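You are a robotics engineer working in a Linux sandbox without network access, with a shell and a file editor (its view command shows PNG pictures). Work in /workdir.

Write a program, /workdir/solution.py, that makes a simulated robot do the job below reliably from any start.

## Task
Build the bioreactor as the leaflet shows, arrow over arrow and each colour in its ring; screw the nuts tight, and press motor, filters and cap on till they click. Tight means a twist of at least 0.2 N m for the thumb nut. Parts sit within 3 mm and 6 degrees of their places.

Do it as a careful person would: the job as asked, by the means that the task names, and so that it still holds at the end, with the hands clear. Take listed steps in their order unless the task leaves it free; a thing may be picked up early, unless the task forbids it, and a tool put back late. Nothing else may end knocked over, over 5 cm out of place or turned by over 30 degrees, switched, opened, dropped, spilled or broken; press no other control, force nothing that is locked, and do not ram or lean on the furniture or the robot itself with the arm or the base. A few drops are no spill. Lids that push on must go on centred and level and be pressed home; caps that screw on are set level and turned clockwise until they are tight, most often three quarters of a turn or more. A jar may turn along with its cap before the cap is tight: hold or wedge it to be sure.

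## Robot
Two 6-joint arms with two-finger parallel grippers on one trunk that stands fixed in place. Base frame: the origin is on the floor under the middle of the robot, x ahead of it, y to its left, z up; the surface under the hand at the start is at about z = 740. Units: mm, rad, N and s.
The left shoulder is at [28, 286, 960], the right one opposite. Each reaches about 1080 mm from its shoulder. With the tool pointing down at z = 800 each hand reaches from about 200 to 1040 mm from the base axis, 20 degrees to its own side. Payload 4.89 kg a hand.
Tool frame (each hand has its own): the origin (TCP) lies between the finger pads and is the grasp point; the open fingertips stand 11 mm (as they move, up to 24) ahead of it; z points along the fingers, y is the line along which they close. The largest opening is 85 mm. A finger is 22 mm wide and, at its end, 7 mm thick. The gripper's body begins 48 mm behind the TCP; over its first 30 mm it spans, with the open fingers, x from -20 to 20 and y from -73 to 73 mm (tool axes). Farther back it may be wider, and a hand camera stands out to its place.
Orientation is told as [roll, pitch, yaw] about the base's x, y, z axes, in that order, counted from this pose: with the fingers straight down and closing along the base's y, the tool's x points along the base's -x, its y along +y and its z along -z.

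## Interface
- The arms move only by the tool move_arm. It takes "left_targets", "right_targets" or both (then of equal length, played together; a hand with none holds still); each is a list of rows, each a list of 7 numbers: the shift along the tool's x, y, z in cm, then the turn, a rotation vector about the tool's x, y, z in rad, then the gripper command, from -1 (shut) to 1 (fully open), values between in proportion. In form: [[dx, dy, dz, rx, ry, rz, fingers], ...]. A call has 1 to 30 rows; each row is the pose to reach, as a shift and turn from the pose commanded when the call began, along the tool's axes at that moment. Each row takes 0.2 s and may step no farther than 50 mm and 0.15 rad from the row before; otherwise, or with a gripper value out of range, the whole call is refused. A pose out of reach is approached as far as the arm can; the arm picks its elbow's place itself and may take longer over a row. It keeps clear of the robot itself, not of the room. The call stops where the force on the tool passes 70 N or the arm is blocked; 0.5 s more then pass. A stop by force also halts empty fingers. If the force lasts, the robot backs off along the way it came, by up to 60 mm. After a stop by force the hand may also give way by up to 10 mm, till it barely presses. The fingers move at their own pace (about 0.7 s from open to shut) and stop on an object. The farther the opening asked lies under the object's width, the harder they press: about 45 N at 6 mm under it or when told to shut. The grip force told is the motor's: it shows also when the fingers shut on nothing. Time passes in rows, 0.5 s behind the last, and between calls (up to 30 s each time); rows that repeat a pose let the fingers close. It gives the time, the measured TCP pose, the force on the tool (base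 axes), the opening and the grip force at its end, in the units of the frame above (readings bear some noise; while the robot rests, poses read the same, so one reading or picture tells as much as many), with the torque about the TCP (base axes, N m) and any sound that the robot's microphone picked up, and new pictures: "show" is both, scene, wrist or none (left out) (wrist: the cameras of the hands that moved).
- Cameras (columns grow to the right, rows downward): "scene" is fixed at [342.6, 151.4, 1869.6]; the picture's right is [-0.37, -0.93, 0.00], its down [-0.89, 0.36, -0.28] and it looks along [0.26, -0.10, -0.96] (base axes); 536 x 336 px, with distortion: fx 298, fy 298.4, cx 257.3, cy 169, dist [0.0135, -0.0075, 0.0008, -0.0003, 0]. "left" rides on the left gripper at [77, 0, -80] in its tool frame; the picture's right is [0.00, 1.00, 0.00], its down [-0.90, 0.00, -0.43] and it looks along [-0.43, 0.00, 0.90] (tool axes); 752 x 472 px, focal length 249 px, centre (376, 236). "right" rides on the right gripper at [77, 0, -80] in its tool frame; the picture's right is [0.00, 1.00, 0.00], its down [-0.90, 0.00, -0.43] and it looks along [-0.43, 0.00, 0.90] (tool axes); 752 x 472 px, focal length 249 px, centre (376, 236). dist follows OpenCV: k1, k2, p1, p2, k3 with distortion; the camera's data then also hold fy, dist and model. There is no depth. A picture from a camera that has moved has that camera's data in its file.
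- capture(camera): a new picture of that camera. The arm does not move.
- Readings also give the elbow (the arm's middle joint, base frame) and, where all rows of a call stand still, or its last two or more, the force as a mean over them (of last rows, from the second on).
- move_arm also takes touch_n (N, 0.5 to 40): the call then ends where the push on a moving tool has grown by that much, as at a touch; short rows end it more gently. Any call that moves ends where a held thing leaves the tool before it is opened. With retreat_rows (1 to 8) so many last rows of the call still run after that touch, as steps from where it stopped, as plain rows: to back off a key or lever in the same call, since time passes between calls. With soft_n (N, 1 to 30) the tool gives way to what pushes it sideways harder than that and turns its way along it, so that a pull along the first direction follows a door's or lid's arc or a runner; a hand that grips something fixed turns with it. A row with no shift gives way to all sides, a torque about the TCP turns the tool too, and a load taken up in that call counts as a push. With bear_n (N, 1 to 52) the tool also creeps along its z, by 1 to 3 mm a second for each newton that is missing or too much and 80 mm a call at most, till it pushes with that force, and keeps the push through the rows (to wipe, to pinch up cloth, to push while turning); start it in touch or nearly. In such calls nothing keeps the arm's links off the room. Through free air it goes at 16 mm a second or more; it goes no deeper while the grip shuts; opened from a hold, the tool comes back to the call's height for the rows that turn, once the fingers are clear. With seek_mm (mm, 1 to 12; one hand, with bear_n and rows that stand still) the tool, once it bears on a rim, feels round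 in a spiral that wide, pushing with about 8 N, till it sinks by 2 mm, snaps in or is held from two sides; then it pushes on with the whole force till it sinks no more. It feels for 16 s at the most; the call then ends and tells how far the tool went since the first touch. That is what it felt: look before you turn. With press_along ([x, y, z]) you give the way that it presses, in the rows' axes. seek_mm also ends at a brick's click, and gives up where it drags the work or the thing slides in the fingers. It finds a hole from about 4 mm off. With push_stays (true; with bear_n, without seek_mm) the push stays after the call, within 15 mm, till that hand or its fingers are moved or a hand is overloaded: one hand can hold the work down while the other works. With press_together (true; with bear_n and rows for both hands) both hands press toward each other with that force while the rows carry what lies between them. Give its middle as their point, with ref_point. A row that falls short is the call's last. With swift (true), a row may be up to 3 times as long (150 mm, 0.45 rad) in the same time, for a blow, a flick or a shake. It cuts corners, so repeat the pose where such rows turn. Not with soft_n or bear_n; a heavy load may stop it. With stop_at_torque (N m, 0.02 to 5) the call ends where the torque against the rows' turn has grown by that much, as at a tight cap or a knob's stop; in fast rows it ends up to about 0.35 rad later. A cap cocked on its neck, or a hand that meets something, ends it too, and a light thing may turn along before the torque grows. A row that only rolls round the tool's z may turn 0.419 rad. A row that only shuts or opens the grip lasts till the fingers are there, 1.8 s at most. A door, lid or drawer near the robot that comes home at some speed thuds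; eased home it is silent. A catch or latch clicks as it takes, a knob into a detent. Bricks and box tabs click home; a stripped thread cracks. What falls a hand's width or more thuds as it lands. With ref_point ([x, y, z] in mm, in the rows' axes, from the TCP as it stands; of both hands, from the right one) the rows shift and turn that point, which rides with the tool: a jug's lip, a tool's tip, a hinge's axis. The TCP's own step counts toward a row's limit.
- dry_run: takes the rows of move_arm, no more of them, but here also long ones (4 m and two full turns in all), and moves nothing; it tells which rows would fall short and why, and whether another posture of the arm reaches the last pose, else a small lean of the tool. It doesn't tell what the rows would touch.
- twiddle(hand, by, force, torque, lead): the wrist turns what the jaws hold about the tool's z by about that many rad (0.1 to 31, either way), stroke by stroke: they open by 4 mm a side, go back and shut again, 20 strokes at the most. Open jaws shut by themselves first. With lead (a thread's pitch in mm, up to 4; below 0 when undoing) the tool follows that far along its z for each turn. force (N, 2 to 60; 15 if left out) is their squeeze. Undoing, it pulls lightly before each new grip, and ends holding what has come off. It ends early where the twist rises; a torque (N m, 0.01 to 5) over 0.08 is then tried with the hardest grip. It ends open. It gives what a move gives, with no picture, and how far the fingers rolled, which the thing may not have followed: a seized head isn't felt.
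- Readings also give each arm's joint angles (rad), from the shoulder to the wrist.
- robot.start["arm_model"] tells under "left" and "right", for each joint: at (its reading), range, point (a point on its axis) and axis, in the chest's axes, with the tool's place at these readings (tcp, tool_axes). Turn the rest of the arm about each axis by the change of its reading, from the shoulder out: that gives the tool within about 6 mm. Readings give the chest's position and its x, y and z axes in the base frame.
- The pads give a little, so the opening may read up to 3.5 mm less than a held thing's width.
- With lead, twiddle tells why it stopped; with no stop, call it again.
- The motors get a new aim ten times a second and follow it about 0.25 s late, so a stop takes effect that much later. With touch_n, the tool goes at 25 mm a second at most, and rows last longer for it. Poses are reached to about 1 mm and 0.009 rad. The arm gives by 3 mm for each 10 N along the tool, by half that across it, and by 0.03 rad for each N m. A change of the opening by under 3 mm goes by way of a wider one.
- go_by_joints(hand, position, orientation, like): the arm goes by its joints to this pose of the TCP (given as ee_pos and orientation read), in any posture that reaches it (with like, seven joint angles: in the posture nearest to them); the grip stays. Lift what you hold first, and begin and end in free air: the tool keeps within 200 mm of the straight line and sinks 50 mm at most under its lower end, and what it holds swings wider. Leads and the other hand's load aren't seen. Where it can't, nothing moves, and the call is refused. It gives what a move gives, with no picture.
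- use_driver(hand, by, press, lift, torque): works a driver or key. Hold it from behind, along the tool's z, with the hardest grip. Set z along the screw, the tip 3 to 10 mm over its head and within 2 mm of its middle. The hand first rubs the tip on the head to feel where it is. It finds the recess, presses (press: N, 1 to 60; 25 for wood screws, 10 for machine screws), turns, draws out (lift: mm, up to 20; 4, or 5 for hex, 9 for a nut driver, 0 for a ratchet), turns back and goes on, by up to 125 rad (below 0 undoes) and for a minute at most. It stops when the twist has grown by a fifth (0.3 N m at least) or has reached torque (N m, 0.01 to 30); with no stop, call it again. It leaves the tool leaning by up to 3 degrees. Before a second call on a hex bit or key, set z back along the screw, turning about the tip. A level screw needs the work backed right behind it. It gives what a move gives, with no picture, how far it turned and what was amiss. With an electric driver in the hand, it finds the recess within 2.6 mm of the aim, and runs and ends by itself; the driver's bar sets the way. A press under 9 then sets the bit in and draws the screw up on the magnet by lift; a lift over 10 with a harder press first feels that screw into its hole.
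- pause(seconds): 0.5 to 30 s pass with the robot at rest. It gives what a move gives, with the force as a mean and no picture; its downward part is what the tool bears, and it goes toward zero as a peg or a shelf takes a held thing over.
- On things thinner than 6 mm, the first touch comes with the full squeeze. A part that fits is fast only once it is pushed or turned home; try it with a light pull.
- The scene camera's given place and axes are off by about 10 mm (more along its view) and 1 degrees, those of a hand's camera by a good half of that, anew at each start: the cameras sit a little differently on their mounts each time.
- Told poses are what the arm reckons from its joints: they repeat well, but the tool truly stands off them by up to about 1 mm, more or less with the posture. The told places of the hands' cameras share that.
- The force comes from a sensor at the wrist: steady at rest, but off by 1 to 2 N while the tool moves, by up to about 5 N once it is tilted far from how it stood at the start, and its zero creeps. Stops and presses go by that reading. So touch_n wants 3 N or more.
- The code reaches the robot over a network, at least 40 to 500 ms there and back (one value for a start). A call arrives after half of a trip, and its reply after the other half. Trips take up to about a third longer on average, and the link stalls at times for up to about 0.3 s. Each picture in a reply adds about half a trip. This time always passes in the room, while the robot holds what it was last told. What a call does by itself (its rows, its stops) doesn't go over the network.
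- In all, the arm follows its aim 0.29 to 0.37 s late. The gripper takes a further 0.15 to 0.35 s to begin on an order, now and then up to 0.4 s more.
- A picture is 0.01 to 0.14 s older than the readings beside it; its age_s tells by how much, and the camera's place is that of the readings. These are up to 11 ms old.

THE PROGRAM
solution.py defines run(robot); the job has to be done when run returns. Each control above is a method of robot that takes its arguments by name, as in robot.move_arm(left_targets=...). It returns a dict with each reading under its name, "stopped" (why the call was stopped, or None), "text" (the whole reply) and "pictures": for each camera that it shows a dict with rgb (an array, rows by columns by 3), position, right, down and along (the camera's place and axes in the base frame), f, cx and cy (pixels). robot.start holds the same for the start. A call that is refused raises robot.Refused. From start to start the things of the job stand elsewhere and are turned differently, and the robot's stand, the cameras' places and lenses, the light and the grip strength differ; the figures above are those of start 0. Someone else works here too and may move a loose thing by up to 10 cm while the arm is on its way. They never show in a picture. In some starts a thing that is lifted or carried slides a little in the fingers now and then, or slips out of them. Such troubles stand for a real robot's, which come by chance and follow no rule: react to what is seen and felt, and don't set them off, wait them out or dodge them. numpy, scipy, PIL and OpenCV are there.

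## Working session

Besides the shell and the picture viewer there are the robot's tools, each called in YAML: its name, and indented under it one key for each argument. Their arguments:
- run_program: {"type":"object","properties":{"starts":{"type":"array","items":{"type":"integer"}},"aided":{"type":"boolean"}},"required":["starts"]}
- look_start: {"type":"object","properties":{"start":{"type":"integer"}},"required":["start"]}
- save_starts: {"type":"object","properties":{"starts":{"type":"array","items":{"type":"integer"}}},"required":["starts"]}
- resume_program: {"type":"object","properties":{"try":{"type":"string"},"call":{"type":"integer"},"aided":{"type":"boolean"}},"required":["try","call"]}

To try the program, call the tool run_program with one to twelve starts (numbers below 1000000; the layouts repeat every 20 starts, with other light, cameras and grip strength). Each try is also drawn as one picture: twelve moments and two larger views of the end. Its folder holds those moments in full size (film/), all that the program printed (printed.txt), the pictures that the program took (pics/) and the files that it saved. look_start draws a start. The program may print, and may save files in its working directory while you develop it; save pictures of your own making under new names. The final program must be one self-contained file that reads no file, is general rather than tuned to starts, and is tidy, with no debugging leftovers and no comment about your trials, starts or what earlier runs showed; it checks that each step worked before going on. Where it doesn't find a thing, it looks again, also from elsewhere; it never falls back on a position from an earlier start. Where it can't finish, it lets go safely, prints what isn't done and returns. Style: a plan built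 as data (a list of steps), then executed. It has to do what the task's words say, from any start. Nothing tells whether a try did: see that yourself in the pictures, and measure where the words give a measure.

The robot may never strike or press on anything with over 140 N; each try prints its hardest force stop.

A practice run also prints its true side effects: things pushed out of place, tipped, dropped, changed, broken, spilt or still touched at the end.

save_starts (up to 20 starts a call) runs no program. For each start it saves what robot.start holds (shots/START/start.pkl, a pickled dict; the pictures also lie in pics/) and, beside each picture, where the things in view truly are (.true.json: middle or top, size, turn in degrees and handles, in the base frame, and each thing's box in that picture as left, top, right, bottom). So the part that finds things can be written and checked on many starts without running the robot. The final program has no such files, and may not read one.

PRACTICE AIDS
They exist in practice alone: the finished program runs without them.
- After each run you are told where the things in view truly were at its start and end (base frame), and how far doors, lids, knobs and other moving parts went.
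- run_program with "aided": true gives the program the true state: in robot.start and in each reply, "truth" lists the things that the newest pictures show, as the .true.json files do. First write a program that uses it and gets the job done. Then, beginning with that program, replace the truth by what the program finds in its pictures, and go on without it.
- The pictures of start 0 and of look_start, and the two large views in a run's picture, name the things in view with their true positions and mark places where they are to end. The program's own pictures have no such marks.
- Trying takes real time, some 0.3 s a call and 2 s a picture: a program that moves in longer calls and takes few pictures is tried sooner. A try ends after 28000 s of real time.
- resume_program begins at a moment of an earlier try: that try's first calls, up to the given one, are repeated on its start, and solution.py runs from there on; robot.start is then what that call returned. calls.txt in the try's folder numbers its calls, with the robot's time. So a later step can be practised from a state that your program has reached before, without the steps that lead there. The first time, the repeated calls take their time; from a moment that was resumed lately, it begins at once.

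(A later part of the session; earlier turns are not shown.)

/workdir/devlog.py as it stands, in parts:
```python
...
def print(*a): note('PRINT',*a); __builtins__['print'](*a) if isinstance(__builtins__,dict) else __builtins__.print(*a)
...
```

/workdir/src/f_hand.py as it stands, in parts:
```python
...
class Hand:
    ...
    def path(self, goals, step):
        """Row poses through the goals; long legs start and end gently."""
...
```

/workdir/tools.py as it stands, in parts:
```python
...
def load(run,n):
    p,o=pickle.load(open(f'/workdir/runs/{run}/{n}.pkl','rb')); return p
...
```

run_program:
  starts: [40,41,42,23,24,45,46,47,48,49,50,52]

```text
start 40: the program ran to its end; ended at 1158 s after 392 calls; force stops 0; side effects: none; picture: runs/020_start40/film.png
truly, at the start (base frame, mm): bioreactor stand middle [707.0, -42.0, 809.0], turned 12.0 degrees; base bottle middle [532.0, -232.0, 776.0], turned 20.0 degrees; antifoam bottle middle [661.0, -438.0, 776.0], turned 104.0 degrees; glucose bottle middle [696.0, -542.0, 776.0], turned 49.0 degrees; culture vessel middle [558.0, 380.0, 785.0], turned 147.0 degrees; vessel gasket middle [582.0, 165.0, 746.0], turned -102.0 degrees; head plate middle [759.0, 352.0, 753.0], turned -86.0 degrees; acidity probe middle [760.0, -240.0, 827.0], turned -89.0 degrees; oxygen probe middle [761.0, -290.0, 827.0], turned -89.0 degrees; temperature probe middle [762.0, -340.0, 827.0], turned -89.0 degrees; gas sparger middle [763.0, -390.0, 820.0], turned -89.0 degrees; sampling pipe middle [811.0, -389.0, 826.0], turned -89.0 degrees; exhaust condenser middle [810.0, -334.0, 869.0], turned -89.0 degrees; stirrer shaft middle [498.0, -301.0, 804.0], turned 167.0 degrees; thumb nut middle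 [473.0, 236.0, 748.0], turned 176.0 degrees; thumb nut middle [488.0, -86.0, 748.0], turned -98.0 degrees
truly, at the end (base frame, mm): bioreactor stand middle [707.0, -42.0, 809.0], turned 12.0 degrees; base bottle middle [812.0, -70.0, 800.0], turned -58.0 degrees; antifoam bottle middle [801.0, -23.0, 800.0], turned 137.0 degrees; glucose bottle middle [791.0, 24.0, 800.0], turned 161.0 degrees; culture vessel middle [678.0, -50.0, 809.0], turned 103.0 degrees; head plate middle [679.0, -49.0, 870.0], turned 12.0 degrees; acidity probe middle [667.0, -86.0, 848.0], turned -18.0 degrees; oxygen probe middle [704.0, -77.0, 848.0], turned -89.0 degrees; temperature probe middle [715.0, -41.0, 848.0], turned -118.0 degrees; gas sparger middle [641.0, -57.0, 841.0], turned -78.0 degrees; sampling pipe middle [691.0, -13.0, 847.0], turned 42.0 degrees; exhaust condenser middle [653.0, -21.0, 890.0], turned -138.0 degrees; stirrer shaft middle [679.0, -49.0, 849.0], turned -171.0 degrees; thumb nut middle [663.0, 21.0, 873.0], turned 120.0 degrees; thumb nut middle [744.0, -78.0, 872.0], turned 138.0 degrees; thumb nut middle [629.0, -103.0, 873.0], turned 174.0 degrees
The bioreactor is built.

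start 41: the program ran to its end; ended at 1223 s after 446 calls; force stops 0; side effects: none; picture: runs/020_start41/film.png
truly, at the start (base frame, mm): bioreactor stand middle [780.0, 17.0, 809.0], turned -88.0 degrees; base bottle middle [622.0, -78.0, 776.0], turned -101.0 degrees; antifoam bottle middle [717.0, -468.0, 776.0], turned 34.0 degrees; glucose bottle middle [613.0, -237.0, 776.0], turned 123.0 degrees; culture vessel middle [561.0, 437.0, 785.0], turned 102.0 degrees; vessel gasket middle [659.0, 232.0, 746.0], turned -87.0 degrees; head plate middle [752.0, 445.0, 753.0], turned 4.0 degrees; acidity probe middle [844.0, -177.0, 827.0], turned -76.0 degrees; oxygen probe middle [856.0, -226.0, 827.0], turned -76.0 degrees; temperature probe middle [868.0, -274.0, 827.0], turned -76.0 degrees; gas sparger middle [881.0, -323.0, 820.0], turned -76.0 degrees; sampling pipe middle [927.0, -311.0, 826.0], turned -76.0 degrees; exhaust condenser middle [914.0, -258.0, 869.0], turned -76.0 degrees; stirrer shaft middle [599.0, -313.0, 804.0], turned 37.0 degrees; thumb nut middle [849.0, 211.0, 748.0], turned -28.0 degrees; thumb nut middle [628.0, 12.0, 748.0], turned -111.0 degrees
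truly, at the end (base frame, mm): bioreactor stand middle [780.0, 17.0, 809.0], turned -88.0 degrees; base bottle middle [734.0, -80.0, 800.0], turned -88.0 degrees; antifoam bottle middle [782.0, -78.0, 800.0], turned 57.0 degrees; glucose bottle middle [830.0, -76.0, 800.0], turned 95.0 degrees; culture vessel middle [778.0, 47.0, 809.0], turned 64.0 degrees; head plate middle [776.0, 47.0, 870.0], turned -88.0 degrees; acidity probe middle [742.0, 65.0, 848.0], turned -114.0 degrees; oxygen probe middle [745.0, 27.0, 848.0], turned -10.0 degrees; temperature probe middle [778.0, 9.0, 848.0], turned -38.0 degrees; gas sparger middle [775.0, 85.0, 841.0], turned 2.0 degrees; sampling pipe middle [810.0, 29.0, 847.0], turned -158.0 degrees; exhaust condenser middle [808.0, 67.0, 890.0], turned -47.0 degrees; stirrer shaft middle [776.0, 47.0, 849.0], turned 59.0 degrees; thumb nut middle [849.0, 50.0, 873.0], turned -44.0 degrees; thumb nut middle [738.0, -13.0, 872.0], turned 111.0 degrees; thumb nut middle [733.0, 105.0, 873.0], turned -57.0 degrees
gasket: the gasket slipped
oxygen probe: the oxygen probe slipped
acidity probe: the acidity probe slipped
The bioreactor is built.

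start 42: the program ran to its end; ended at 1308 s after 412 calls; force stops 0; side effects: none; picture: runs/020_start42/film.png
truly, at the start (base frame, mm): bioreactor stand middle [733.0, -39.0, 809.0], turned -84.0 degrees; base bottle middle [496.0, 50.0, 776.0], turned -120.0 degrees; antifoam bottle middle [627.0, -462.0, 776.0], turned 79.0 degrees; glucose bottle middle [502.0, -192.0, 776.0], turned -172.0 degrees; culture vessel middle [545.0, 365.0, 785.0], turned -90.0 degrees; vessel gasket middle [553.0, 221.0, 746.0], turned -88.0 degrees; head plate middle [739.0, 266.0, 753.0], turned -96.0 degrees; acidity probe middle [741.0, -255.0, 827.0], turned -90.0 degrees; oxygen probe middle [741.0, -305.0, 827.0], turned -90.0 degrees; temperature probe middle [741.0, -355.0, 827.0], turned -90.0 degrees; gas sparger middle [741.0, -405.0, 820.0], turned -90.0 degrees; sampling pipe middle [789.0, -405.0, 826.0], turned -90.0 degrees; exhaust condenser middle [789.0, -350.0, 869.0], turned -90.0 degrees; stirrer shaft middle [861.0, -253.0, 804.0], turned -140.0 degrees; thumb nut middle [555.0, -57.0, 748.0], turned 64.0 degrees; thumb nut middle [579.0, 63.0, 748.0], turned -46.0 degrees
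truly, at the end (base frame, mm): bioreactor stand middle [733.0, -39.0, 809.0], turned -84.0 degrees; base bottle middle [693.0, -140.0, 800.0], turned -125.0 degrees; antifoam bottle middle [741.0, -134.0, 800.0], turned 106.0 degrees; glucose bottle middle [789.0, -130.0, 800.0], turned -177.0 degrees; culture vessel middle [728.0, -10.0, 809.0], turned -124.0 degrees; head plate middle [729.0, -10.0, 870.0], turned -84.0 degrees; acidity probe middle [694.0, 6.0, 848.0], turned -114.0 degrees; oxygen probe middle [698.0, -32.0, 848.0], turned -5.0 degrees; temperature probe middle [732.0, -48.0, 848.0], turned -35.0 degrees; gas sparger middle [725.0, 27.0, 841.0], turned 5.0 degrees; sampling pipe middle [764.0, -26.0, 847.0], turned -55.0 degrees; exhaust condenser middle [759.0, 12.0, 890.0], turned -44.0 degrees; stirrer shaft middle [729.0, -10.0, 849.0], turned -115.0 degrees; thumb nut middle [693.0, -73.0, 872.0], turned -24.0 degrees; thumb nut middle [800.0, -2.0, 873.0], turned -97.0 degrees; thumb nut middle [681.0, 45.0, 873.0], turned 59.0 degrees
gasket: the fingers met something at the gasket
The bioreactor is built.

start 23: the program ran to its end; ended at 1392 s after 504 calls; force stops 0; side effects: none; picture: runs/020_start23/film.png
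truly, at the start (base frame, mm): bioreactor stand middle [834.0, -17.0, 809.0], turned -84.0 degrees; base bottle middle [626.0, -390.0, 776.0], turned -178.0 degrees; antifoam bottle middle [728.0, -459.0, 776.0], turned -177.0 degrees; glucose bottle middle [798.0, -507.0, 776.0], turned 144.0 degrees; culture vessel middle [661.0, 302.0, 785.0], turned 1.0 degrees; vessel gasket middle [643.0, 119.0, 746.0], turned 3.0 degrees; head plate middle [833.0, 288.0, 753.0], turned -87.0 degrees; acidity probe middle [818.0, -274.0, 827.0], turned -87.0 degrees; oxygen probe middle [821.0, -324.0, 827.0], turned -87.0 degrees; temperature probe middle [823.0, -374.0, 827.0], turned -87.0 degrees; gas sparger middle [826.0, -424.0, 820.0], turned -87.0 degrees; sampling pipe middle [874.0, -421.0, 826.0], turned -87.0 degrees; exhaust condenser middle [871.0, -366.0, 869.0], turned -87.0 degrees; stirrer shaft middle [1038.0, -376.0, 804.0], turned 111.0 degrees; thumb nut middle [640.0, -117.0, 748.0], turned 176.0 degrees; thumb nut middle [683.0, -45.0, 748.0], turned -168.0 degrees
truly, at the end (base frame, mm): bioreactor stand middle [834.0, -17.0, 809.0], turned -84.0 degrees; base bottle middle [795.0, -118.0, 800.0], turned -132.0 degrees; antifoam bottle middle [842.0, -113.0, 800.0], turned -155.0 degrees; glucose bottle middle [891.0, -107.0, 800.0], turned -129.0 degrees; culture vessel middle [829.0, 12.0, 809.0], turned 0.0 degrees; head plate middle [829.0, 12.0, 870.0], turned -84.0 degrees; acidity probe middle [794.0, 28.0, 848.0], turned -126.0 degrees; oxygen probe middle [799.0, -10.0, 848.0], turned -4.0 degrees; temperature probe middle [833.0, -26.0, 848.0], turned -33.0 degrees; gas sparger middle [824.0, 50.0, 841.0], turned 6.0 degrees; sampling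 pipe middle [864.0, -3.0, 847.0], turned -153.0 degrees; exhaust condenser middle [859.0, 35.0, 890.0], turned -40.0 degrees; stirrer shaft middle [829.0, 12.0, 849.0], turned 138.0 degrees; thumb nut middle [900.0, 21.0, 873.0], turned 152.0 degrees; thumb nut middle [781.0, 67.0, 873.0], turned 137.0 degrees; thumb nut middle [794.0, -51.0, 872.0], turned -121.0 degrees
vessel: the vessel slipped
nut 3: the nut 3 slipped
The bioreactor is built.

start 24: the program ran to its end; ended at 1143 s after 398 calls; force stops 0; side effects: none; picture: runs/020_start24/film.png
truly, at the start (base frame, mm): bioreactor stand middle [787.0, 3.0, 809.0], turned -8.0 degrees; base bottle middle [612.0, -101.0, 776.0], turned 175.0 degrees; antifoam bottle middle [629.0, -239.0, 776.0], turned 152.0 degrees; glucose bottle middle [957.0, -350.0, 776.0], turned 140.0 degrees; culture vessel middle [580.0, 548.0, 785.0], turned -159.0 degrees; vessel gasket middle [598.0, 307.0, 746.0], turned -101.0 degrees; head plate middle [792.0, 421.0, 753.0], turned 3.0 degrees; acidity probe middle [791.0, -155.0, 827.0], turned -90.0 degrees; oxygen probe middle [791.0, -205.0, 827.0], turned -90.0 degrees; temperature probe middle [791.0, -255.0, 827.0], turned -90.0 degrees; gas sparger middle [791.0, -305.0, 820.0], turned -90.0 degrees; sampling pipe middle [839.0, -305.0, 826.0], turned -90.0 degrees; exhaust condenser middle [839.0, -250.0, 869.0], turned -90.0 degrees; stirrer shaft middle [696.0, -152.0, 765.0], turned 92.0 degrees; thumb nut middle [533.0, 43.0, 748.0], turned -106.0 degrees; thumb nut middle [618.0, 54.0, 748.0], turned -70.0 degrees
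truly, at the end (base frame, mm): bioreactor stand middle [787.0, 3.0, 809.0], turned -8.0 degrees; base bottle middle [875.0, -61.0, 800.0], turned -164.0 degrees; antifoam bottle middle [882.0, -13.0, 800.0], turned 175.0 degrees; glucose bottle middle [888.0, 34.0, 800.0], turned -179.0 degrees; culture vessel middle [757.0, 6.0, 809.0], turned 152.0 degrees; head plate middle [757.0, 5.0, 870.0], turned -8.0 degrees; acidity probe middle [734.0, -24.0, 848.0], turned -49.0 degrees; oxygen probe middle [771.0, -30.0, 848.0], turned -111.0 degrees; temperature probe middle [795.0, 0.0, 848.0], turned -139.0 degrees; gas sparger middle [719.0, 11.0, 841.0], turned -98.0 degrees; sampling pipe middle [781.0, 35.0, 847.0], turned -78.0 degrees; exhaust condenser middle [744.0, 41.0, 890.0], turned 22.0 degrees; stirrer shaft middle [757.0, 6.0, 849.0], turned -108.0 degrees; thumb nut middle [693.0, -28.0, 873.0], turned -148.0 degrees; thumb nut middle [810.0, -44.0, 872.0], turned 159.0 degrees; thumb nut middle [767.0, 76.0, 873.0], turned -147.0 degrees
The bioreactor is built.

start 45: the program ran to its end; ended at 1159 s after 389 calls; force stops 0; side effects: none; picture: runs/020_start45/film.png
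truly, at the start (base frame, mm): bioreactor stand middle [715.0, -60.0, 809.0], turned -91.0 degrees; base bottle middle [533.0, -161.0, 776.0], turned -117.0 degrees; antifoam bottle middle [647.0, -429.0, 776.0], turned -85.0 degrees; glucose bottle middle [525.0, -385.0, 776.0], turned -65.0 degrees; culture vessel middle [558.0, 432.0, 785.0], turned -90.0 degrees; vessel gasket middle [562.0, 229.0, 746.0], turned -77.0 degrees; head plate middle [743.0, 204.0, 753.0], turned -90.0 degrees; acidity probe middle [733.0, -262.0, 827.0], turned -89.0 degrees; oxygen probe middle [734.0, -312.0, 827.0], turned -89.0 degrees; temperature probe middle [734.0, -362.0, 827.0], turned -89.0 degrees; gas sparger middle [735.0, -412.0, 820.0], turned -89.0 degrees; sampling pipe middle [783.0, -412.0, 826.0], turned -89.0 degrees; exhaust condenser middle [782.0, -357.0, 869.0], turned -89.0 degrees; stirrer shaft middle [860.0, -143.0, 804.0], turned 69.0 degrees; thumb nut middle [526.0, 108.0, 748.0], turned 112.0 degrees; thumb nut middle [568.0, -273.0, 748.0], turned 101.0 degrees
truly, at the end (base frame, mm): bioreactor stand middle [715.0, -60.0, 809.0], turned -91.0 degrees; base bottle middle [663.0, -155.0, 800.0], turned -99.0 degrees; antifoam bottle middle [712.0, -156.0, 800.0], turned -76.0 degrees; glucose bottle middle [759.0, -158.0, 800.0], turned -46.0 degrees; culture vessel middle [715.0, -30.0, 809.0], turned -132.0 degrees; vessel gasket middle [715.0, -30.0, 852.0], turned -97.0 degrees; head plate middle [714.0, -31.0, 870.0], turned -91.0 degrees; acidity probe middle [682.0, -11.0, 848.0], turned -121.0 degrees; oxygen probe middle [680.0, -50.0, 848.0], turned -11.0 degrees; temperature probe middle [713.0, -69.0, 848.0], turned -42.0 degrees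; sampling pipe middle [747.0, -51.0, 847.0], turned -62.0 degrees; stirrer shaft middle [715.0, -31.0, 849.0], turned 77.0 degrees; thumb nut middle [674.0, 30.0, 873.0], turned 28.0 degrees; thumb nut middle [786.0, -32.0, 873.0], turned 80.0 degrees; thumb nut middle [671.0, -88.0, 872.0], turned 77.0 degrees; stirrer motor middle [714.0, -31.0, 929.0], turned -23.0 degrees
The bioreactor is built.

start 46: the program ran to its end; ended at 1225 s after 405 calls; force stops 0; side effects: none; picture: runs/020_start46/film.png
truly, at the start (base frame, mm): bioreactor stand middle [643.0, -15.0, 809.0], turned -98.0 degrees; base bottle middle [478.0, -116.0, 776.0], turned -79.0 degrees; antifoam bottle middle [417.0, -297.0, 776.0], turned 80.0 degrees; glucose bottle middle [471.0, -291.0, 776.0], turned -9.0 degrees; culture vessel middle [541.0, 463.0, 785.0], turned 5.0 degrees; vessel gasket middle [439.0, 231.0, 746.0], turned -80.0 degrees; head plate middle [650.0, 253.0, 753.0], turned -180.0 degrees; acidity probe middle [641.0, -205.0, 827.0], turned -90.0 degrees; oxygen probe middle [641.0, -255.0, 827.0], turned -90.0 degrees; temperature probe middle [641.0, -305.0, 827.0], turned -90.0 degrees; gas sparger middle [641.0, -355.0, 820.0], turned -90.0 degrees; sampling pipe middle [689.0, -355.0, 826.0], turned -90.0 degrees; exhaust condenser middle [689.0, -300.0, 869.0], turned -90.0 degrees; stirrer shaft middle [839.0, -233.0, 804.0], turned -156.0 degrees; thumb nut middle [395.0, -81.0, 748.0], turned 134.0 degrees; thumb nut middle [498.0, -1.0, 748.0], turned -30.0 degrees
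truly, at the end (base frame, mm): bioreactor stand middle [643.0, -15.0, 809.0], turned -98.0 degrees; base bottle middle [580.0, -103.0, 800.0], turned -73.0 degrees; antifoam bottle middle [628.0, -110.0, 800.0], turned 71.0 degrees; glucose bottle middle [676.0, -117.0, 800.0], turned -7.0 degrees; culture vessel middle [646.0, 14.0, 809.0], turned -44.0 degrees; vessel gasket middle [647.0, 14.0, 852.0], turned -97.0 degrees; head plate middle [646.0, 14.0, 870.0], turned -98.0 degrees; acidity probe middle [615.0, 37.0, 848.0], turned -138.0 degrees; oxygen probe middle [611.0, 0.0, 848.0], turned -18.0 degrees; temperature probe middle [641.0, -24.0, 848.0], turned -48.0 degrees; sampling pipe middle [676.0, -9.0, 847.0], turned -68.0 degrees; exhaust condenser middle [681.0, 28.0, 890.0], turned -68.0 degrees; stirrer shaft middle [646.0, 14.0, 849.0], turned -134.0 degrees; thumb nut middle [717.0, 5.0, 873.0], turned 111.0 degrees; thumb nut middle [613.0, 79.0, 873.0], turned -61.0 degrees; thumb nut middle [597.0, -38.0, 872.0], turned 77.0 degrees
vessel: the vessel is not where it was
The bioreactor is built.

start 47: the program ran to its end; ended at 819 s after 161 calls; force stops 0; side effects: none; picture: runs/020_start47/film.png
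truly, at the start (base frame, mm): bioreactor stand middle [723.0, 19.0, 809.0], turned -87.0 degrees; base bottle middle [579.0, -341.0, 776.0], turned 170.0 degrees; antifoam bottle middle [596.0, -481.0, 776.0], turned 164.0 degrees; glucose bottle middle [517.0, -297.0, 776.0], turned -1.0 degrees; culture vessel middle [544.0, 462.0, 785.0], turned -92.0 degrees; vessel gasket middle [540.0, 278.0, 746.0], turned -163.0 degrees; head plate middle [754.0, 304.0, 753.0], turned 73.0 degrees; acidity probe middle [833.0, -221.0, 827.0], turned -76.0 degrees; oxygen probe middle [845.0, -269.0, 827.0], turned -76.0 degrees; temperature probe middle [858.0, -317.0, 827.0], turned -76.0 degrees; gas sparger middle [870.0, -366.0, 820.0], turned -76.0 degrees; sampling pipe middle [917.0, -354.0, 826.0], turned -76.0 degrees; exhaust condenser middle [903.0, -301.0, 869.0], turned -76.0 degrees; stirrer shaft middle [873.0, -79.0, 804.0], turned -39.0 degrees; thumb nut middle [533.0, -186.0, 748.0], turned -156.0 degrees; thumb nut middle [523.0, 103.0, 748.0], turned -16.0 degrees
truly, at the end (base frame, mm): bioreactor stand middle [723.0, 19.0, 809.0], turned -87.0 degrees; base bottle middle [579.0, -341.0, 776.0], turned 170.0 degrees; antifoam bottle middle [707.0, -30.0, 781.0], turned -91.0 degrees; glucose bottle middle [517.0, -297.0, 776.0], turned -1.0 degrees; culture vessel middle [544.0, 462.0, 785.0], turned -92.0 degrees; vessel gasket middle [540.0, 278.0, 746.0], turned -163.0 degrees; head plate middle [754.0, 304.0, 753.0], turned 73.0 degrees; acidity probe middle [833.0, -221.0, 827.0], turned -76.0 degrees; oxygen probe middle [845.0, -269.0, 827.0], turned -76.0 degrees; temperature probe middle [858.0, -317.0, 827.0], turned -76.0 degrees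; gas sparger middle [870.0, -366.0, 820.0], turned -76.0 degrees; sampling pipe middle [917.0, -354.0, 826.0], turned -76.0 degrees; exhaust condenser middle [903.0, -301.0, 869.0], turned -76.0 degrees; stirrer shaft middle [873.0, -79.0, 804.0], turned -39.0 degrees; thumb nut middle [533.0, -186.0, 748.0], turned -156.0 degrees; thumb nut middle [523.0, 103.0, 748.0], turned -16.0 degrees
yellow bottle: the yellow bottle slipped
yellow bottle: no hand can bring the yellow bottle to its place
yellow bottle: no hand can bring the yellow bottle to its place
yellow bottle: no hand can bring the yellow bottle to its place
yellow bottle: no hand can bring the yellow bottle to its place
yellow bottle: no hand can bring the yellow bottle to its place
yellow bottle: no hand can bring the yellow bottle to its place
yellow bottle: no hand can bring the yellow bottle to its place
Not done: set yellow bottle, set green bottle, set blue bottle, set vessel, set gasket, set head plate, set nut 1, screw nut 1, set nut 2, screw nut 2, set nut 3, screw nut 3, tighten nuts, set stirrer, set temperature probe, set oxygen probe, set acidity probe, set sampling pipe, set sparger, set condenser, click motor, click cap, click air filter, click exhaust filter

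start 48: the program ran to its end; ended at 1325 s after 416 calls; force stops 0; side effects: none; picture: runs/020_start48/film.png
truly, at the start (base frame, mm): bioreactor stand middle [762.0, 15.0, 809.0], turned -90.0 degrees; base bottle middle [630.0, -266.0, 776.0], turned -170.0 degrees; antifoam bottle middle [557.0, -129.0, 776.0], turned 34.0 degrees; glucose bottle middle [605.0, -365.0, 776.0], turned -87.0 degrees; culture vessel middle [601.0, 426.0, 785.0], turned -82.0 degrees; vessel gasket middle [591.0, 230.0, 746.0], turned -13.0 degrees; head plate middle [776.0, 387.0, 753.0], turned 0.0 degrees; acidity probe middle [791.0, -205.0, 827.0], turned -90.0 degrees; oxygen probe middle [791.0, -255.0, 827.0], turned -90.0 degrees; temperature probe middle [791.0, -305.0, 827.0], turned -90.0 degrees; gas sparger middle [791.0, -355.0, 820.0], turned -90.0 degrees; sampling pipe middle [839.0, -355.0, 826.0], turned -90.0 degrees; exhaust condenser middle [839.0, -300.0, 869.0], turned -90.0 degrees; stirrer shaft middle [958.0, -168.0, 804.0], turned 57.0 degrees; thumb nut middle [739.0, 189.0, 748.0], turned -18.0 degrees; thumb nut middle [930.0, -45.0, 748.0], turned 146.0 degrees
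truly, at the end (base frame, mm): bioreactor stand middle [762.0, 15.0, 809.0], turned -90.0 degrees; base bottle middle [712.0, -80.0, 800.0], turned -140.0 degrees; antifoam bottle middle [760.0, -81.0, 800.0], turned 21.0 degrees; glucose bottle middle [807.0, -80.0, 800.0], turned -67.0 degrees; culture vessel middle [761.0, 45.0, 809.0], turned -122.0 degrees; head plate middle [761.0, 45.0, 870.0], turned -90.0 degrees; acidity probe middle [728.0, 64.0, 848.0], turned -131.0 degrees; oxygen probe middle [728.0, 26.0, 848.0], turned -10.0 degrees; temperature probe middle [761.0, 6.0, 848.0], turned -40.0 degrees; gas sparger middle [761.0, 83.0, 841.0], turned 0.0 degrees; sampling pipe middle [794.0, 26.0, 847.0], turned -62.0 degrees; exhaust condenser middle [793.0, 63.0, 890.0], turned -60.0 degrees; stirrer shaft middle [761.0, 45.0, 849.0], turned 79.0 degrees; thumb nut middle [832.0, 45.0, 873.0], turned -60.0 degrees; thumb nut middle [719.0, 104.0, 873.0], turned 119.0 degrees; thumb nut middle [719.0, -14.0, 873.0], turned 71.0 degrees
yellow bottle: the yellow bottle slipped
The bioreactor is built.

start 49: the program ran to its end; ended at 1169 s after 392 calls; force stops 0; side effects: none; picture: runs/020_start49/film.png
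truly, at the start (base frame, mm): bioreactor stand middle [660.0, 73.0, 809.0], turned 21.0 degrees; base bottle middle [625.0, -432.0, 776.0], turned 25.0 degrees; antifoam bottle middle [508.0, -215.0, 776.0], turned -172.0 degrees; glucose bottle middle [598.0, -356.0, 776.0], turned 87.0 degrees; culture vessel middle [534.0, 583.0, 785.0], turned 154.0 degrees; vessel gasket middle [517.0, 292.0, 746.0], turned -90.0 degrees; head plate middle [700.0, 380.0, 753.0], turned -167.0 degrees; acidity probe middle [680.0, -163.0, 827.0], turned -91.0 degrees; oxygen probe middle [679.0, -213.0, 827.0], turned -91.0 degrees; temperature probe middle [679.0, -263.0, 827.0], turned -91.0 degrees; gas sparger middle [678.0, -313.0, 820.0], turned -91.0 degrees; sampling pipe middle [726.0, -313.0, 826.0], turned -91.0 degrees; exhaust condenser middle [727.0, -258.0, 869.0], turned -91.0 degrees; stirrer shaft middle [748.0, -415.0, 804.0], turned 5.0 degrees; thumb nut middle [476.0, 177.0, 748.0], turned 174.0 degrees; thumb nut middle [510.0, 441.0, 748.0], turned 94.0 degrees
truly, at the end (base frame, mm): bioreactor stand middle [659.0, 73.0, 809.0], turned 21.0 degrees; base bottle middle [768.0, 61.0, 800.0], turned -4.0 degrees; antifoam bottle middle [750.0, 106.0, 800.0], turned -141.0 degrees; glucose bottle middle [732.0, 151.0, 800.0], turned -163.0 degrees; culture vessel middle [633.0, 60.0, 809.0], turned 85.0 degrees; head plate middle [632.0, 61.0, 870.0], turned 21.0 degrees; acidity probe middle [627.0, 24.0, 848.0], turned -19.0 degrees; oxygen probe middle [662.0, 38.0, 848.0], turned -79.0 degrees; temperature probe middle [668.0, 75.0, 848.0], turned -110.0 degrees; gas sparger middle [597.0, 47.0, 841.0], turned -69.0 degrees; sampling pipe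 middle [639.0, 99.0, 847.0], turned 51.0 degrees; exhaust condenser middle [603.0, 85.0, 890.0], turned -126.0 degrees; stirrer shaft middle [632.0, 62.0, 849.0], turned 46.0 degrees; thumb nut middle [606.0, 127.0, 873.0], turned 118.0 degrees; thumb nut middle [592.0, 1.0, 873.0], turned -9.0 degrees; thumb nut middle [702.0, 43.0, 873.0], turned 133.0 degrees
The bioreactor is built.

start 50: the program ran to its end; ended at 2262 s after 669 calls; force stops 0; side effects: none; picture: runs/020_start50/film.png
truly, at the start (base frame, mm): bioreactor stand middle [814.0, 21.0, 809.0], turned 90.0 degrees; base bottle middle [855.0, -240.0, 776.0], turned 87.0 degrees; antifoam bottle middle [589.0, -416.0, 776.0], turned -14.0 degrees; glucose bottle middle [638.0, -554.0, 776.0], turned -42.0 degrees; culture vessel middle [632.0, 262.0, 785.0], turned -111.0 degrees; vessel gasket middle [632.0, -33.0, 746.0], turned 172.0 degrees; head plate middle [827.0, 283.0, 753.0], turned -177.0 degrees; acidity probe middle [829.0, -314.0, 827.0], turned -88.0 degrees; oxygen probe middle [830.0, -364.0, 827.0], turned -88.0 degrees; temperature probe middle [832.0, -414.0, 827.0], turned -88.0 degrees; gas sparger middle [833.0, -464.0, 820.0], turned -88.0 degrees; sampling pipe middle [881.0, -463.0, 826.0], turned -88.0 degrees; exhaust condenser middle [879.0, -408.0, 869.0], turned -88.0 degrees; stirrer shaft middle [946.0, -222.0, 804.0], turned -19.0 degrees; thumb nut middle [610.0, -218.0, 748.0], turned -71.0 degrees; thumb nut middle [673.0, -275.0, 748.0], turned -32.0 degrees
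truly, at the end (base frame, mm): bioreactor stand middle [814.0, 21.0, 809.0], turned 90.0 degrees; base bottle middle [863.0, 117.0, 800.0], turned -163.0 degrees; antifoam bottle middle [816.0, 116.0, 800.0], turned 26.0 degrees; glucose bottle middle [768.0, 117.0, 800.0], turned -2.0 degrees; culture vessel middle [816.0, -9.0, 809.0], turned -80.0 degrees; head plate middle [816.0, -9.0, 870.0], turned 90.0 degrees; acidity probe middle [829.0, -314.0, 827.0], turned -88.0 degrees; oxygen probe middle [830.0, -364.0, 827.0], turned -88.0 degrees; temperature probe middle [875.0, -338.0, 800.0], turned 46.0 degrees; gas sparger middle [833.0, -464.0, 820.0], turned -88.0 degrees; sampling pipe middle [881.0, -463.0, 826.0], turned -88.0 degrees; exhaust condenser middle [879.0, -408.0, 869.0], turned -88.0 degrees; stirrer shaft middle [815.0, -9.0, 849.0], turned -9.0 degrees; thumb nut middle [858.0, -68.0, 873.0], turned -80.0 degrees; thumb nut middle [858.0, 50.0, 872.0], turned -137.0 degrees; thumb nut middle [744.0, -10.0, 873.0], turned -134.0 degrees
temperature probe: the temperature probe does not go in
temperature probe: the temperature probe is nowhere to be seen
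temperature probe: the temperature probe is nowhere to be seen
temperature probe: the temperature probe is nowhere to be seen
temperature probe: the temperature probe is nowhere to be seen
temperature probe: the temperature probe is nowhere to be seen
temperature probe: the temperature probe is nowhere to be seen
temperature probe: the temperature probe is nowhere to be seen
Not done: set temperature probe, set oxygen probe, set acidity probe, set sampling pipe, set sparger, set condenser, click motor, click cap, click air filter, click exhaust filter

start 52: the program ran to its end; ended at 1534 s after 464 calls; force stops 0; side effects: none; picture: runs/020_start52/film.png
truly, at the start (base frame, mm): bioreactor stand middle [612.0, -85.0, 809.0], turned -90.0 degrees; base bottle middle [469.0, -43.0, 776.0], turned 146.0 degrees; antifoam bottle middle [478.0, -196.0, 776.0], turned -81.0 degrees; glucose bottle middle [709.0, -504.0, 776.0], turned -177.0 degrees; culture vessel middle [477.0, 353.0, 785.0], turned 136.0 degrees; vessel gasket middle [476.0, 160.0, 746.0], turned -17.0 degrees; head plate middle [669.0, 228.0, 753.0], turned -88.0 degrees; acidity probe middle [653.0, -276.0, 827.0], turned -95.0 degrees; oxygen probe middle [648.0, -326.0, 827.0], turned -95.0 degrees; temperature probe middle [643.0, -376.0, 827.0], turned -95.0 degrees; gas sparger middle [638.0, -425.0, 820.0], turned -95.0 degrees; sampling pipe middle [686.0, -430.0, 826.0], turned -95.0 degrees; exhaust condenser middle [691.0, -375.0, 869.0], turned -95.0 degrees; stirrer shaft middle [789.0, -428.0, 804.0], turned 157.0 degrees; thumb nut middle [480.0, -136.0, 748.0], turned -138.0 degrees; thumb nut middle [751.0, -121.0, 748.0], turned 73.0 degrees
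truly, at the end (base frame, mm): bioreactor stand middle [612.0, -85.0, 809.0], turned -90.0 degrees; base bottle middle [562.0, -181.0, 800.0], turned 146.0 degrees; antifoam bottle middle [610.0, -181.0, 800.0], turned -91.0 degrees; glucose bottle middle [657.0, -180.0, 800.0], turned -87.0 degrees; culture vessel middle [610.0, -55.0, 809.0], turned 106.0 degrees; head plate middle [611.0, -55.0, 870.0], turned -90.0 degrees; acidity probe middle [578.0, -36.0, 848.0], turned -131.0 degrees; oxygen probe middle [577.0, -75.0, 848.0], turned -10.0 degrees; temperature probe middle [611.0, -94.0, 848.0], turned -40.0 degrees; sampling pipe middle [644.0, -75.0, 847.0], turned -61.0 degrees; exhaust condenser middle [643.0, -36.0, 890.0], turned -59.0 degrees; stirrer shaft middle [610.0, -55.0, 849.0], turned -171.0 degrees; thumb nut middle [569.0, -114.0, 872.0], turned 147.0 degrees; thumb nut middle [682.0, -55.0, 873.0], turned -83.0 degrees; thumb nut middle [569.0, 4.0, 873.0], turned -93.0 degrees; stirrer motor middle [610.0, -55.0, 929.0], turned -5.0 degrees
nut 2: the nut 2 is not where it was
air filter: the air filter had to be set down first
The bioreactor is built.
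```

View /workdir/runs/020_start47/film.png

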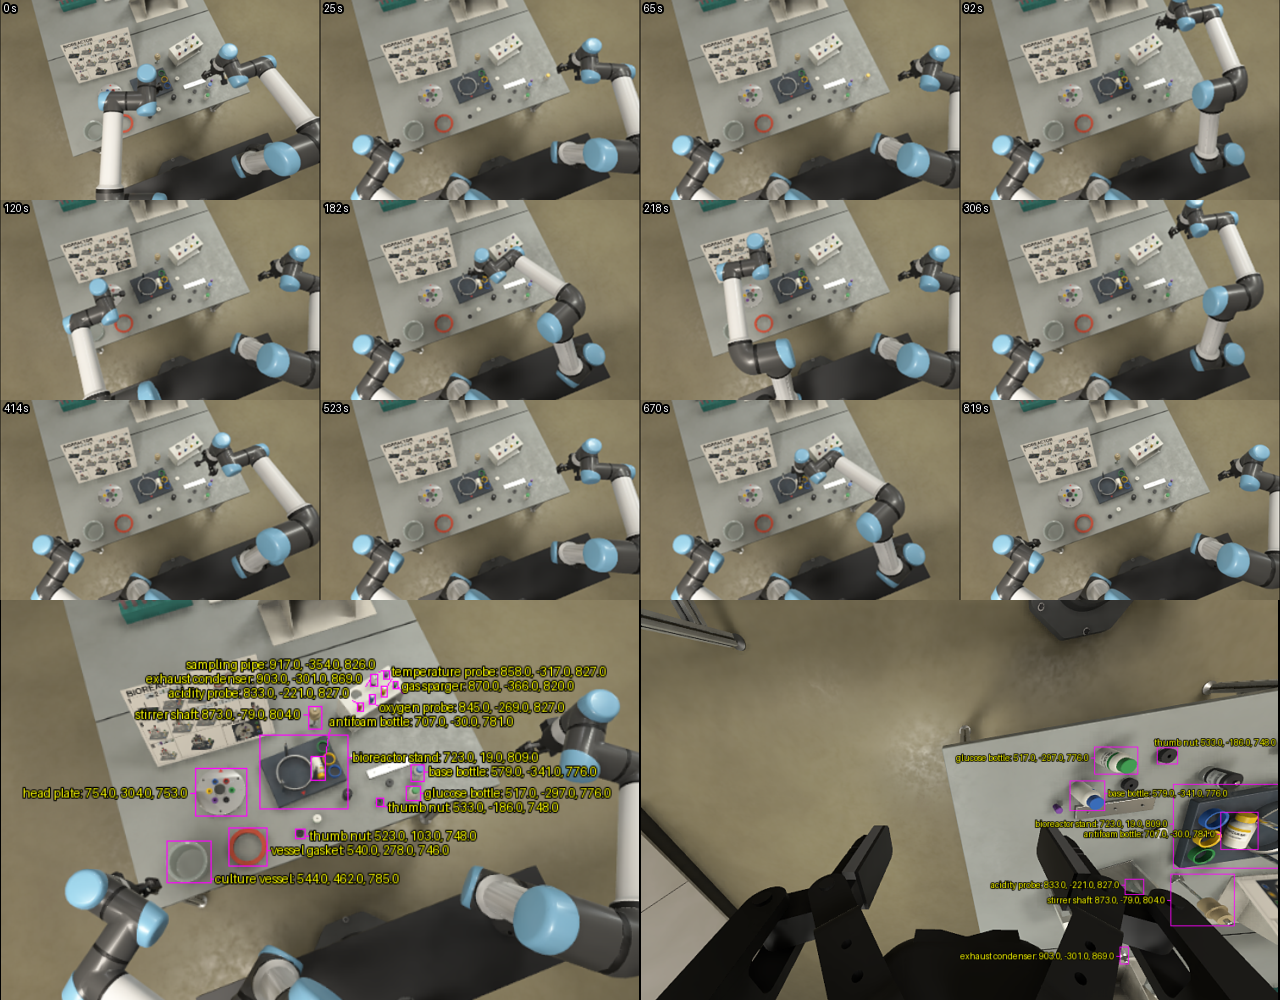

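View /workdir/runs/020_start50/film.png

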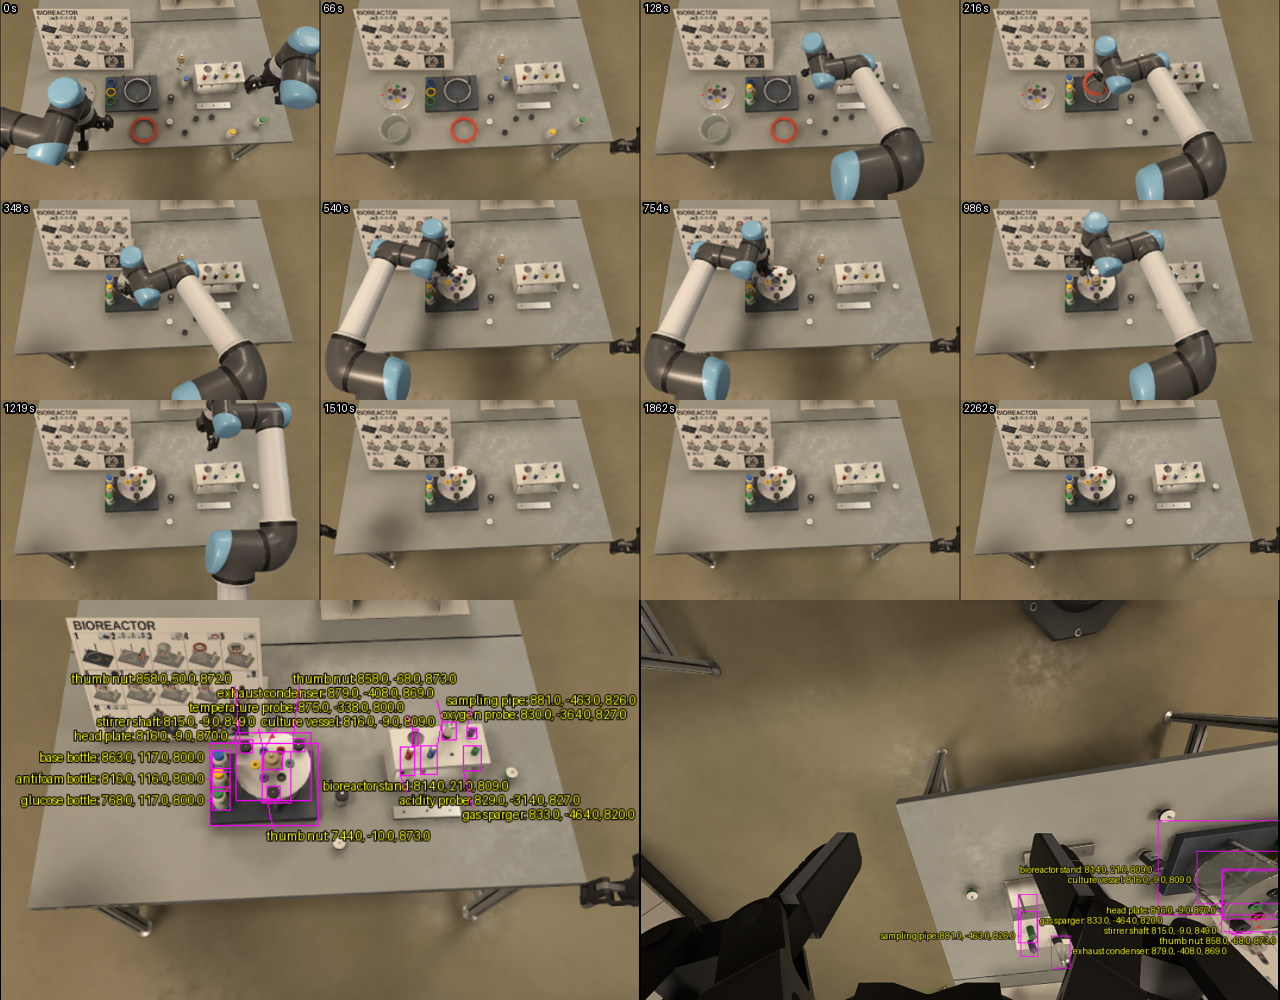

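```bash
cd /workdir; ls runs/020_start50 runs/020_start50/pics | head -20; ls runs/020_start50/pics | wc -l; sed -n '1,5p' runs/020_start50/calls.txt | cut -c1-300; sed -n '255,300p' runs/020_start50/calls.txt | cut -c1-220; cat runs/020_start50/pics/$(ls runs/020_start50/pics | grep json | sed -n 10p)
```

```text
runs/020_start50:
calls.txt
film
film.png
pics
printed.txt
solution.py

runs/020_start50/pics:
000_left.json
000_left.png
000_right.json
000_right.png
000_scene.json
000_scene.png
002_right.json
002_right.png
004_right.json
004_right.png
005_right.json
732
1 3.3 s move_arm
2 6.4 s move_arm
3 10.2 s move_arm
4 13.5 s move_arm
5 18.9 s move_arm
255 718.0 s move_arm
256 723.2 s move_arm
257 725.0 s move_arm
258 728.3 s move_arm
259 729.9 s move_arm
260 739.4 s move_arm
261 740.9 s move_arm
262 743.8 s move_arm
263 745.2 s move_arm
264 754.4 s move_arm
265 755.7 s move_arm
266 757.6 s move_arm
267 764.0 s move_arm
268 769.2 s move_arm
269 771.2 s move_arm
270 774.5 s move_arm
271 776.1 s move_arm
272 778.8 s move_arm
273 779.9 s move_arm
274 781.8 s move_arm
275 789.0 s move_arm
276 790.8 s move_arm
277 792.2 s move_arm
278 794.7 s move_arm
279 796.2 s move_arm
280 798.1 s move_arm
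281 804.2 s move_arm
282 809.5 s move_arm
283 811.3 s move_arm
284 814.6 s move_arm
285 816.0 s move_arm
286 825.5 s move_arm
287 826.9 s move_arm
288 829.7 s move_arm
289 831.4 s move_arm
290 840.8 s move_arm
291 842.6 s move_arm
292 845.5 s move_arm
293 846.9 s move_arm
294 848.1 s move_arm
295 849.6 s move_arm
296 851.5 s move_arm
297 858.5 s move_arm
298 863.7 s move_arm
299 865.5 s move_arm
300 868.8 s move_arm
{"position": [686.7, 445.7, 1140.9], "right": [0.3411, 0.9401, 0.0037], "down": [0.846, -0.3087, 0.4347], "along": [0.4097, -0.1452, -0.9006], "f": 248.9, "cx": 376.0, "cy": 236.0, "age_s": 0.018}
```

```bash
cd /workdir; python3 - <<'E'
import json,glob,os
T={int(l.split()[0]):l.split()[1] for l in open('runs/020_start50/calls.txt')}
for f in sorted(glob.glob('runs/020_start50/pics/*.json')):
    n=int(os.path.basename(f)[:3])
    if 295<=n<=360:
        j=json.load(open(f)); print(os.path.basename(f),T.get(n),j['position'],j['along'])
E
```

```text
299_right.json 865.5 [722.1, -81.3, 1031.2] [0.1235, 0.4116, -0.9029]
301_left.json 870.4 [869.3, 125.4, 1001.2] [-0.0744, -0.4244, -0.9023]
312_left.json 894.3 [791.6, 91.1, 1025.3] [0.3637, -0.2379, -0.9006]
314_right.json 899.4 [830.4, 5.7, 1000.1] [0.1455, -0.4058, -0.9023]
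320_right.json 915.5 [923.1, -103.6, 1032.7] [-0.3714, 0.2099, -0.9045]
321_right.json 917.1 [666.6, -22.6, 1000.0] [0.4282, 0.0787, -0.9003]
327_right.json 930.2 [676.0, 25.6, 1033.1] [0.3807, -0.1937, -0.9042]
329_left.json 937.9 [871.0, 125.6, 1001.0] [-0.076, -0.4257, -0.9017]
344_left.json 991.2 [918.1, 3.6, 1031.7] [-0.3445, 0.2536, -0.9039]
346_right.json 1010.7 [830.3, 4.1, 999.5] [0.1498, -0.4026, -0.9031]
352_right.json 1022.9 [932.6, -73.9, 1033.0] [-0.4258, 0.0407, -0.9039]
354_right.json 1041.9 [666.5, -21.6, 1001.0] [0.4238, 0.077, -0.9025]
360_right.json 1061.0 [667.6, -9.5, 1032.4] [0.4309, 0.0059, -0.9024]
```

```bash
cd /workdir; ls runs/020_start47/pics | grep png | tr '\n' ' ' | cut -c1-900; cat tools.py | head -40
```

```text
000_left.png 000_right.png 000_scene.png 002_right.png 004_right.png 005_right.png 007_right.png 009_right.png 010_right.png 013_left.png 015_left.png 016_left.png 018_left.png 019_left.png 023_right.png 024_right.png 028_right.png 030_right.png 031_left.png 032_right.png 034_right.png 035_right.png 037_right.png 039_right.png 040_right.png 043_left.png 044_left.png 046_left.png 047_left.png 049_left.png 052_right.png 053_right.png 055_right.png 056_right.png 058_right.png 060_left.png 062_right.png 063_right.png 065_right.png 066_right.png 067_right.png 069_right.png 071_left.png 072_left.png 074_left.png 075_left.png 076_left.png 079_right.png 080_right.png 081_right.png 083_right.png 084_right.png 086_left.png 088_right.png 089_right.png 090_right.png 091_right.png 093_right.png 094_right.png 096_left.png 097_left.png 098_left.png 100_left.png 101_left.png 103_right.png 105_right.png 
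import pickle,numpy as np,cv2,sys
def load(run,n):
    p,o=pickle.load(open(f'/workdir/runs/{run}/{n}.pkl','rb')); return p
def mont(ims,cols,out,labels=None):
    ims=[i.copy() for i in ims]
    if labels:
        for i,l in zip(ims,labels): cv2.putText(i,str(l),(5,20),0,0.6,(0,255,255),2)
    h=max(i.shape[0] for i in ims); w=max(i.shape[1] for i in ims)
    ims=[cv2.copyMakeBorder(i,0,h-i.shape[0],0,w-i.shape[1],0) for i in ims]
    while len(ims)%cols: ims.append(ims[0]*0)
    cv2.imwrite(out,np.vstack([np.hstack(ims[r:r+cols]) for r in range(0,len(ims),cols)]))
def crops(run,names,out,box=(226,100,526,350),s=2.2,cols=2,flip=True):
    ims=[]
    for n in names:
        im=load(run,n)['rgb'][box[1]:box[3],box[0]:box[2],::-1]
        if flip: im=im[::-1,::-1]
        ims.append(cv2.resize(im,None,fx=s,fy=s,interpolation=cv2.INTER_CUBIC))
    mont(ims,cols,out,names)
from scipy.spatial.transform import Rotation as Rot
def pose(p,m):
    R=np.array([p['right'],p['down'],p['along']]).T
    u,_,vt=np.linalg.svd(R); R=u@vt
    return p['position']+R@m[:3], R@Rot.from_rotvec(m[3:6]).as_matrix()
def proj(p,m,X):
    c,R=pose(p,m); q=(np.asarray(X,float)-c)@R
    return np.stack([p['cx']+p['f']*q[...,0]/q[...,2],p['cy']+p['f']*q[...,1]/q[...,2]],-1)
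def plane(p,m,O,U,V,ur,vr,s,grid=5):
    u=np.arange(ur[0],ur[1],1/s); v=np.arange(vr[1],vr[0],-1/s)
    X=np.array(O,float)+u[None,:,None]*np.array(U)+v[:,None,None]*np.array(V)
    uv=proj(p,m,X).astype(np.float32)
    im=cv2.remap(p['rgb'][:,:,::-1].copy(),uv[...,0],uv[...,1],cv2.INTER_CUBIC)
    im=(255*(im/255.)**0.75).astype(np.uint8)
    if grid:
        for a in range(int(np.ceil(ur[0]/grid))*grid,int(ur[1]),grid):
            x=int(round((a-ur[0])*s))
            for b in range(int(np.ceil(vr[0]/grid))*grid,int(vr[1]),grid):
                y=int(round((vr[1]-b)*s)); cv2.circle(im,(x,y),1,(255,255,0) if a and b else (0,0,255),-1)
            if a%(2*grid)==0: cv2.putText(im,str(a),(x-8,im.shape[0]-3),0,0.35,(0,255,255),1)
        for b in range(int(np.ceil(vr[0]/grid))*grid,int(vr[1]),grid):
            if b%(2*grid)==0: cv2.putText(im,str(b),(1,int(round((vr[1]-b)*s))+3),0,0.35,(0,255,255),1)
```

```bash
cd /workdir; python3 - <<'E'
import json,glob,os
T={int(l.split()[0]):l.split()[1] for l in open('runs/020_start50/calls.txt')}
for f in sorted(glob.glob('runs/020_start50/pics/*.json')):
    n=int(os.path.basename(f)[:3])
    if 205<=n<=298 or 360<=n<=430:
        j=json.load(open(f)); print(os.path.basename(f),T.get(n),j['position'],j['along'])
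E
```

```text
206_right.json 566.2 [914.0, -15.9, 1033.7] [-0.3206, -0.2904, -0.9016]
208_left.json 570.2 [598.4, -214.2, 875.0] [0.4709, -0.3865, -0.7931]
209_left.json 571.4 [600.4, -214.1, 834.4] [0.4588, -0.3968, -0.795]
213_left.json 581.0 [764.9, 82.3, 987.8] [0.5743, -0.2114, -0.7909]
214_left.json 582.8 [767.1, 79.6, 978.8] [0.5668, -0.2043, -0.7982]
219_left.json 598.8 [766.5, 80.0, 1020.5] [0.5698, -0.2034, -0.7963]
220_left.json 599.7 [869.3, 124.0, 1001.2] [-0.0711, -0.4263, -0.9018]
253_left.json 709.9 [931.9, 62.6, 1033.7] [-0.4229, -0.0811, -0.9026]
254_left.json 711.8 [869.1, 123.6, 1000.7] [-0.0692, -0.4251, -0.9024]
275_left.json 789.0 [919.0, 3.5, 1033.7] [-0.3488, 0.2522, -0.9026]
277_right.json 792.2 [830.8, 3.8, 1000.6] [0.1507, -0.4012, -0.9035]
288_right.json 829.7 [802.4, -123.2, 1029.9] [0.2991, 0.3072, -0.9034]
289_right.json 831.4 [667.9, -21.8, 1000.8] [0.428, 0.0682, -0.9012]
360_right.json 1061.0 [667.6, -9.5, 1032.4] [0.4309, 0.0059, -0.9024]
361_right.json 1065.0 [852.0, -237.3, 986.6] [0.6004, 0.1026, -0.7931]
362_right.json 1068.5 [852.2, -237.7, 930.1] [0.5999, 0.1089, -0.7927]
365_right.json 1076.9 [726.5, -41.3, 1089.6] [0.57, 0.209, -0.7946]
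366_right.json 1080.7 [725.9, -40.5, 1078.4] [0.5761, 0.2081, -0.7904]
372_right.json 1107.7 [725.4, -39.8, 1031.3] [0.5676, 0.2071, -0.7968]
373_right.json 1111.1 [758.5, -477.3, 1004.2] [0.4611, 0.4034, -0.7904]
374_right.json 1117.7 [760.1, -475.1, 949.1] [0.4612, 0.4033, -0.7904]
379_right.json 1137.4 [816.8, -64.1, 1067.6] [0.0059, 0.6047, -0.7964]
380_right.json 1140.8 [814.8, -65.3, 1058.9] [0.006, 0.605, -0.7963]
385_right.json 1157.4 [818.0, -65.0, 1063.0] [0.0052, 0.5976, -0.8018]
386_right.json 1161.2 [814.8, -64.8, 1057.3] [0.0076, 0.6044, -0.7966]
392_right.json 1191.6 [815.6, -65.6, 1059.6] [0.0108, 0.6053, -0.796]
393_right.json 1195.0 [814.9, -63.9, 1055.9] [0.0029, 0.5986, -0.801]
398_right.json 1215.8 [818.4, -60.1, 1059.9] [-0.0006, 0.5989, -0.8008]
399_right.json 1219.4 [761.9, -474.8, 1045.5] [0.4523, 0.4028, -0.7958]
407_right.json 1250.0 [760.1, -474.2, 1074.5] [0.4521, 0.3972, -0.7986]
408_left.json 1253.7 [363.5, 546.2, 1141.8] [0.4206, 0.0707, -0.9045]
409_right.json 1259.5 [442.4, -169.1, 1119.9] [0.4289, -0.0065, -0.9033]
410_right.json 1262.5 [767.3, -264.9, 1140.4] [0.0757, 0.4247, -0.9021]
411_right.json 1265.6 [916.7, -417.4, 1110.1] [-0.3706, 0.2169, -0.9031]
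412_right.json 1269.4 [713.3, -429.5, 1119.2] [0.4349, -0.0002, -0.9004]
413_right.json 1272.7 [619.5, -202.1, 1120.8] [0.0008, -0.4335, -0.9012]
414_right.json 1278.1 [445.0, -459.8, 1119.9] [0.4197, -0.1067, -0.9014]
416_left.json 1285.3 [687.1, 446.5, 1141.4] [0.4031, -0.1492, -0.9029]
417_left.json 1287.5 [769.4, 246.2, 1140.8] [0.0003, -0.4296, -0.903]
418_left.json 1290.5 [442.0, 148.9, 1119.5] [0.4358, 0.0007, -0.9001]
419_left.json 1293.7 [598.6, 223.7, 1120.3] [-0.0027, 0.423, -0.9061]
420_left.json 1297.5 [444.7, 465.6, 1121.3] [0.4234, 0.0776, -0.9026]
423_left.json 1311.7 [858.2, 184.0, 1022.6] [-0.3576, -0.2406, -0.9023]
424_left.json 1315.0 [752.3, 203.9, 1022.5] [0.2408, -0.3585, -0.902]
425_left.json 1318.9 [731.0, 96.5, 1023.1] [0.3572, 0.2403, -0.9025]
426_left.json 1322.1 [837.9, 76.5, 1023.0] [-0.2397, 0.3556, -0.9034]
428_right.json 1331.3 [482.8, -95.8, 1121.1] [0.3874, -0.181, -0.9039]
429_right.json 1334.7 [770.5, -213.5, 1140.3] [0.2478, 0.3548, -0.9015]
430_right.json 1337.1 [929.1, -402.0, 1112.3] [-0.2429, 0.3473, -0.9057]
```

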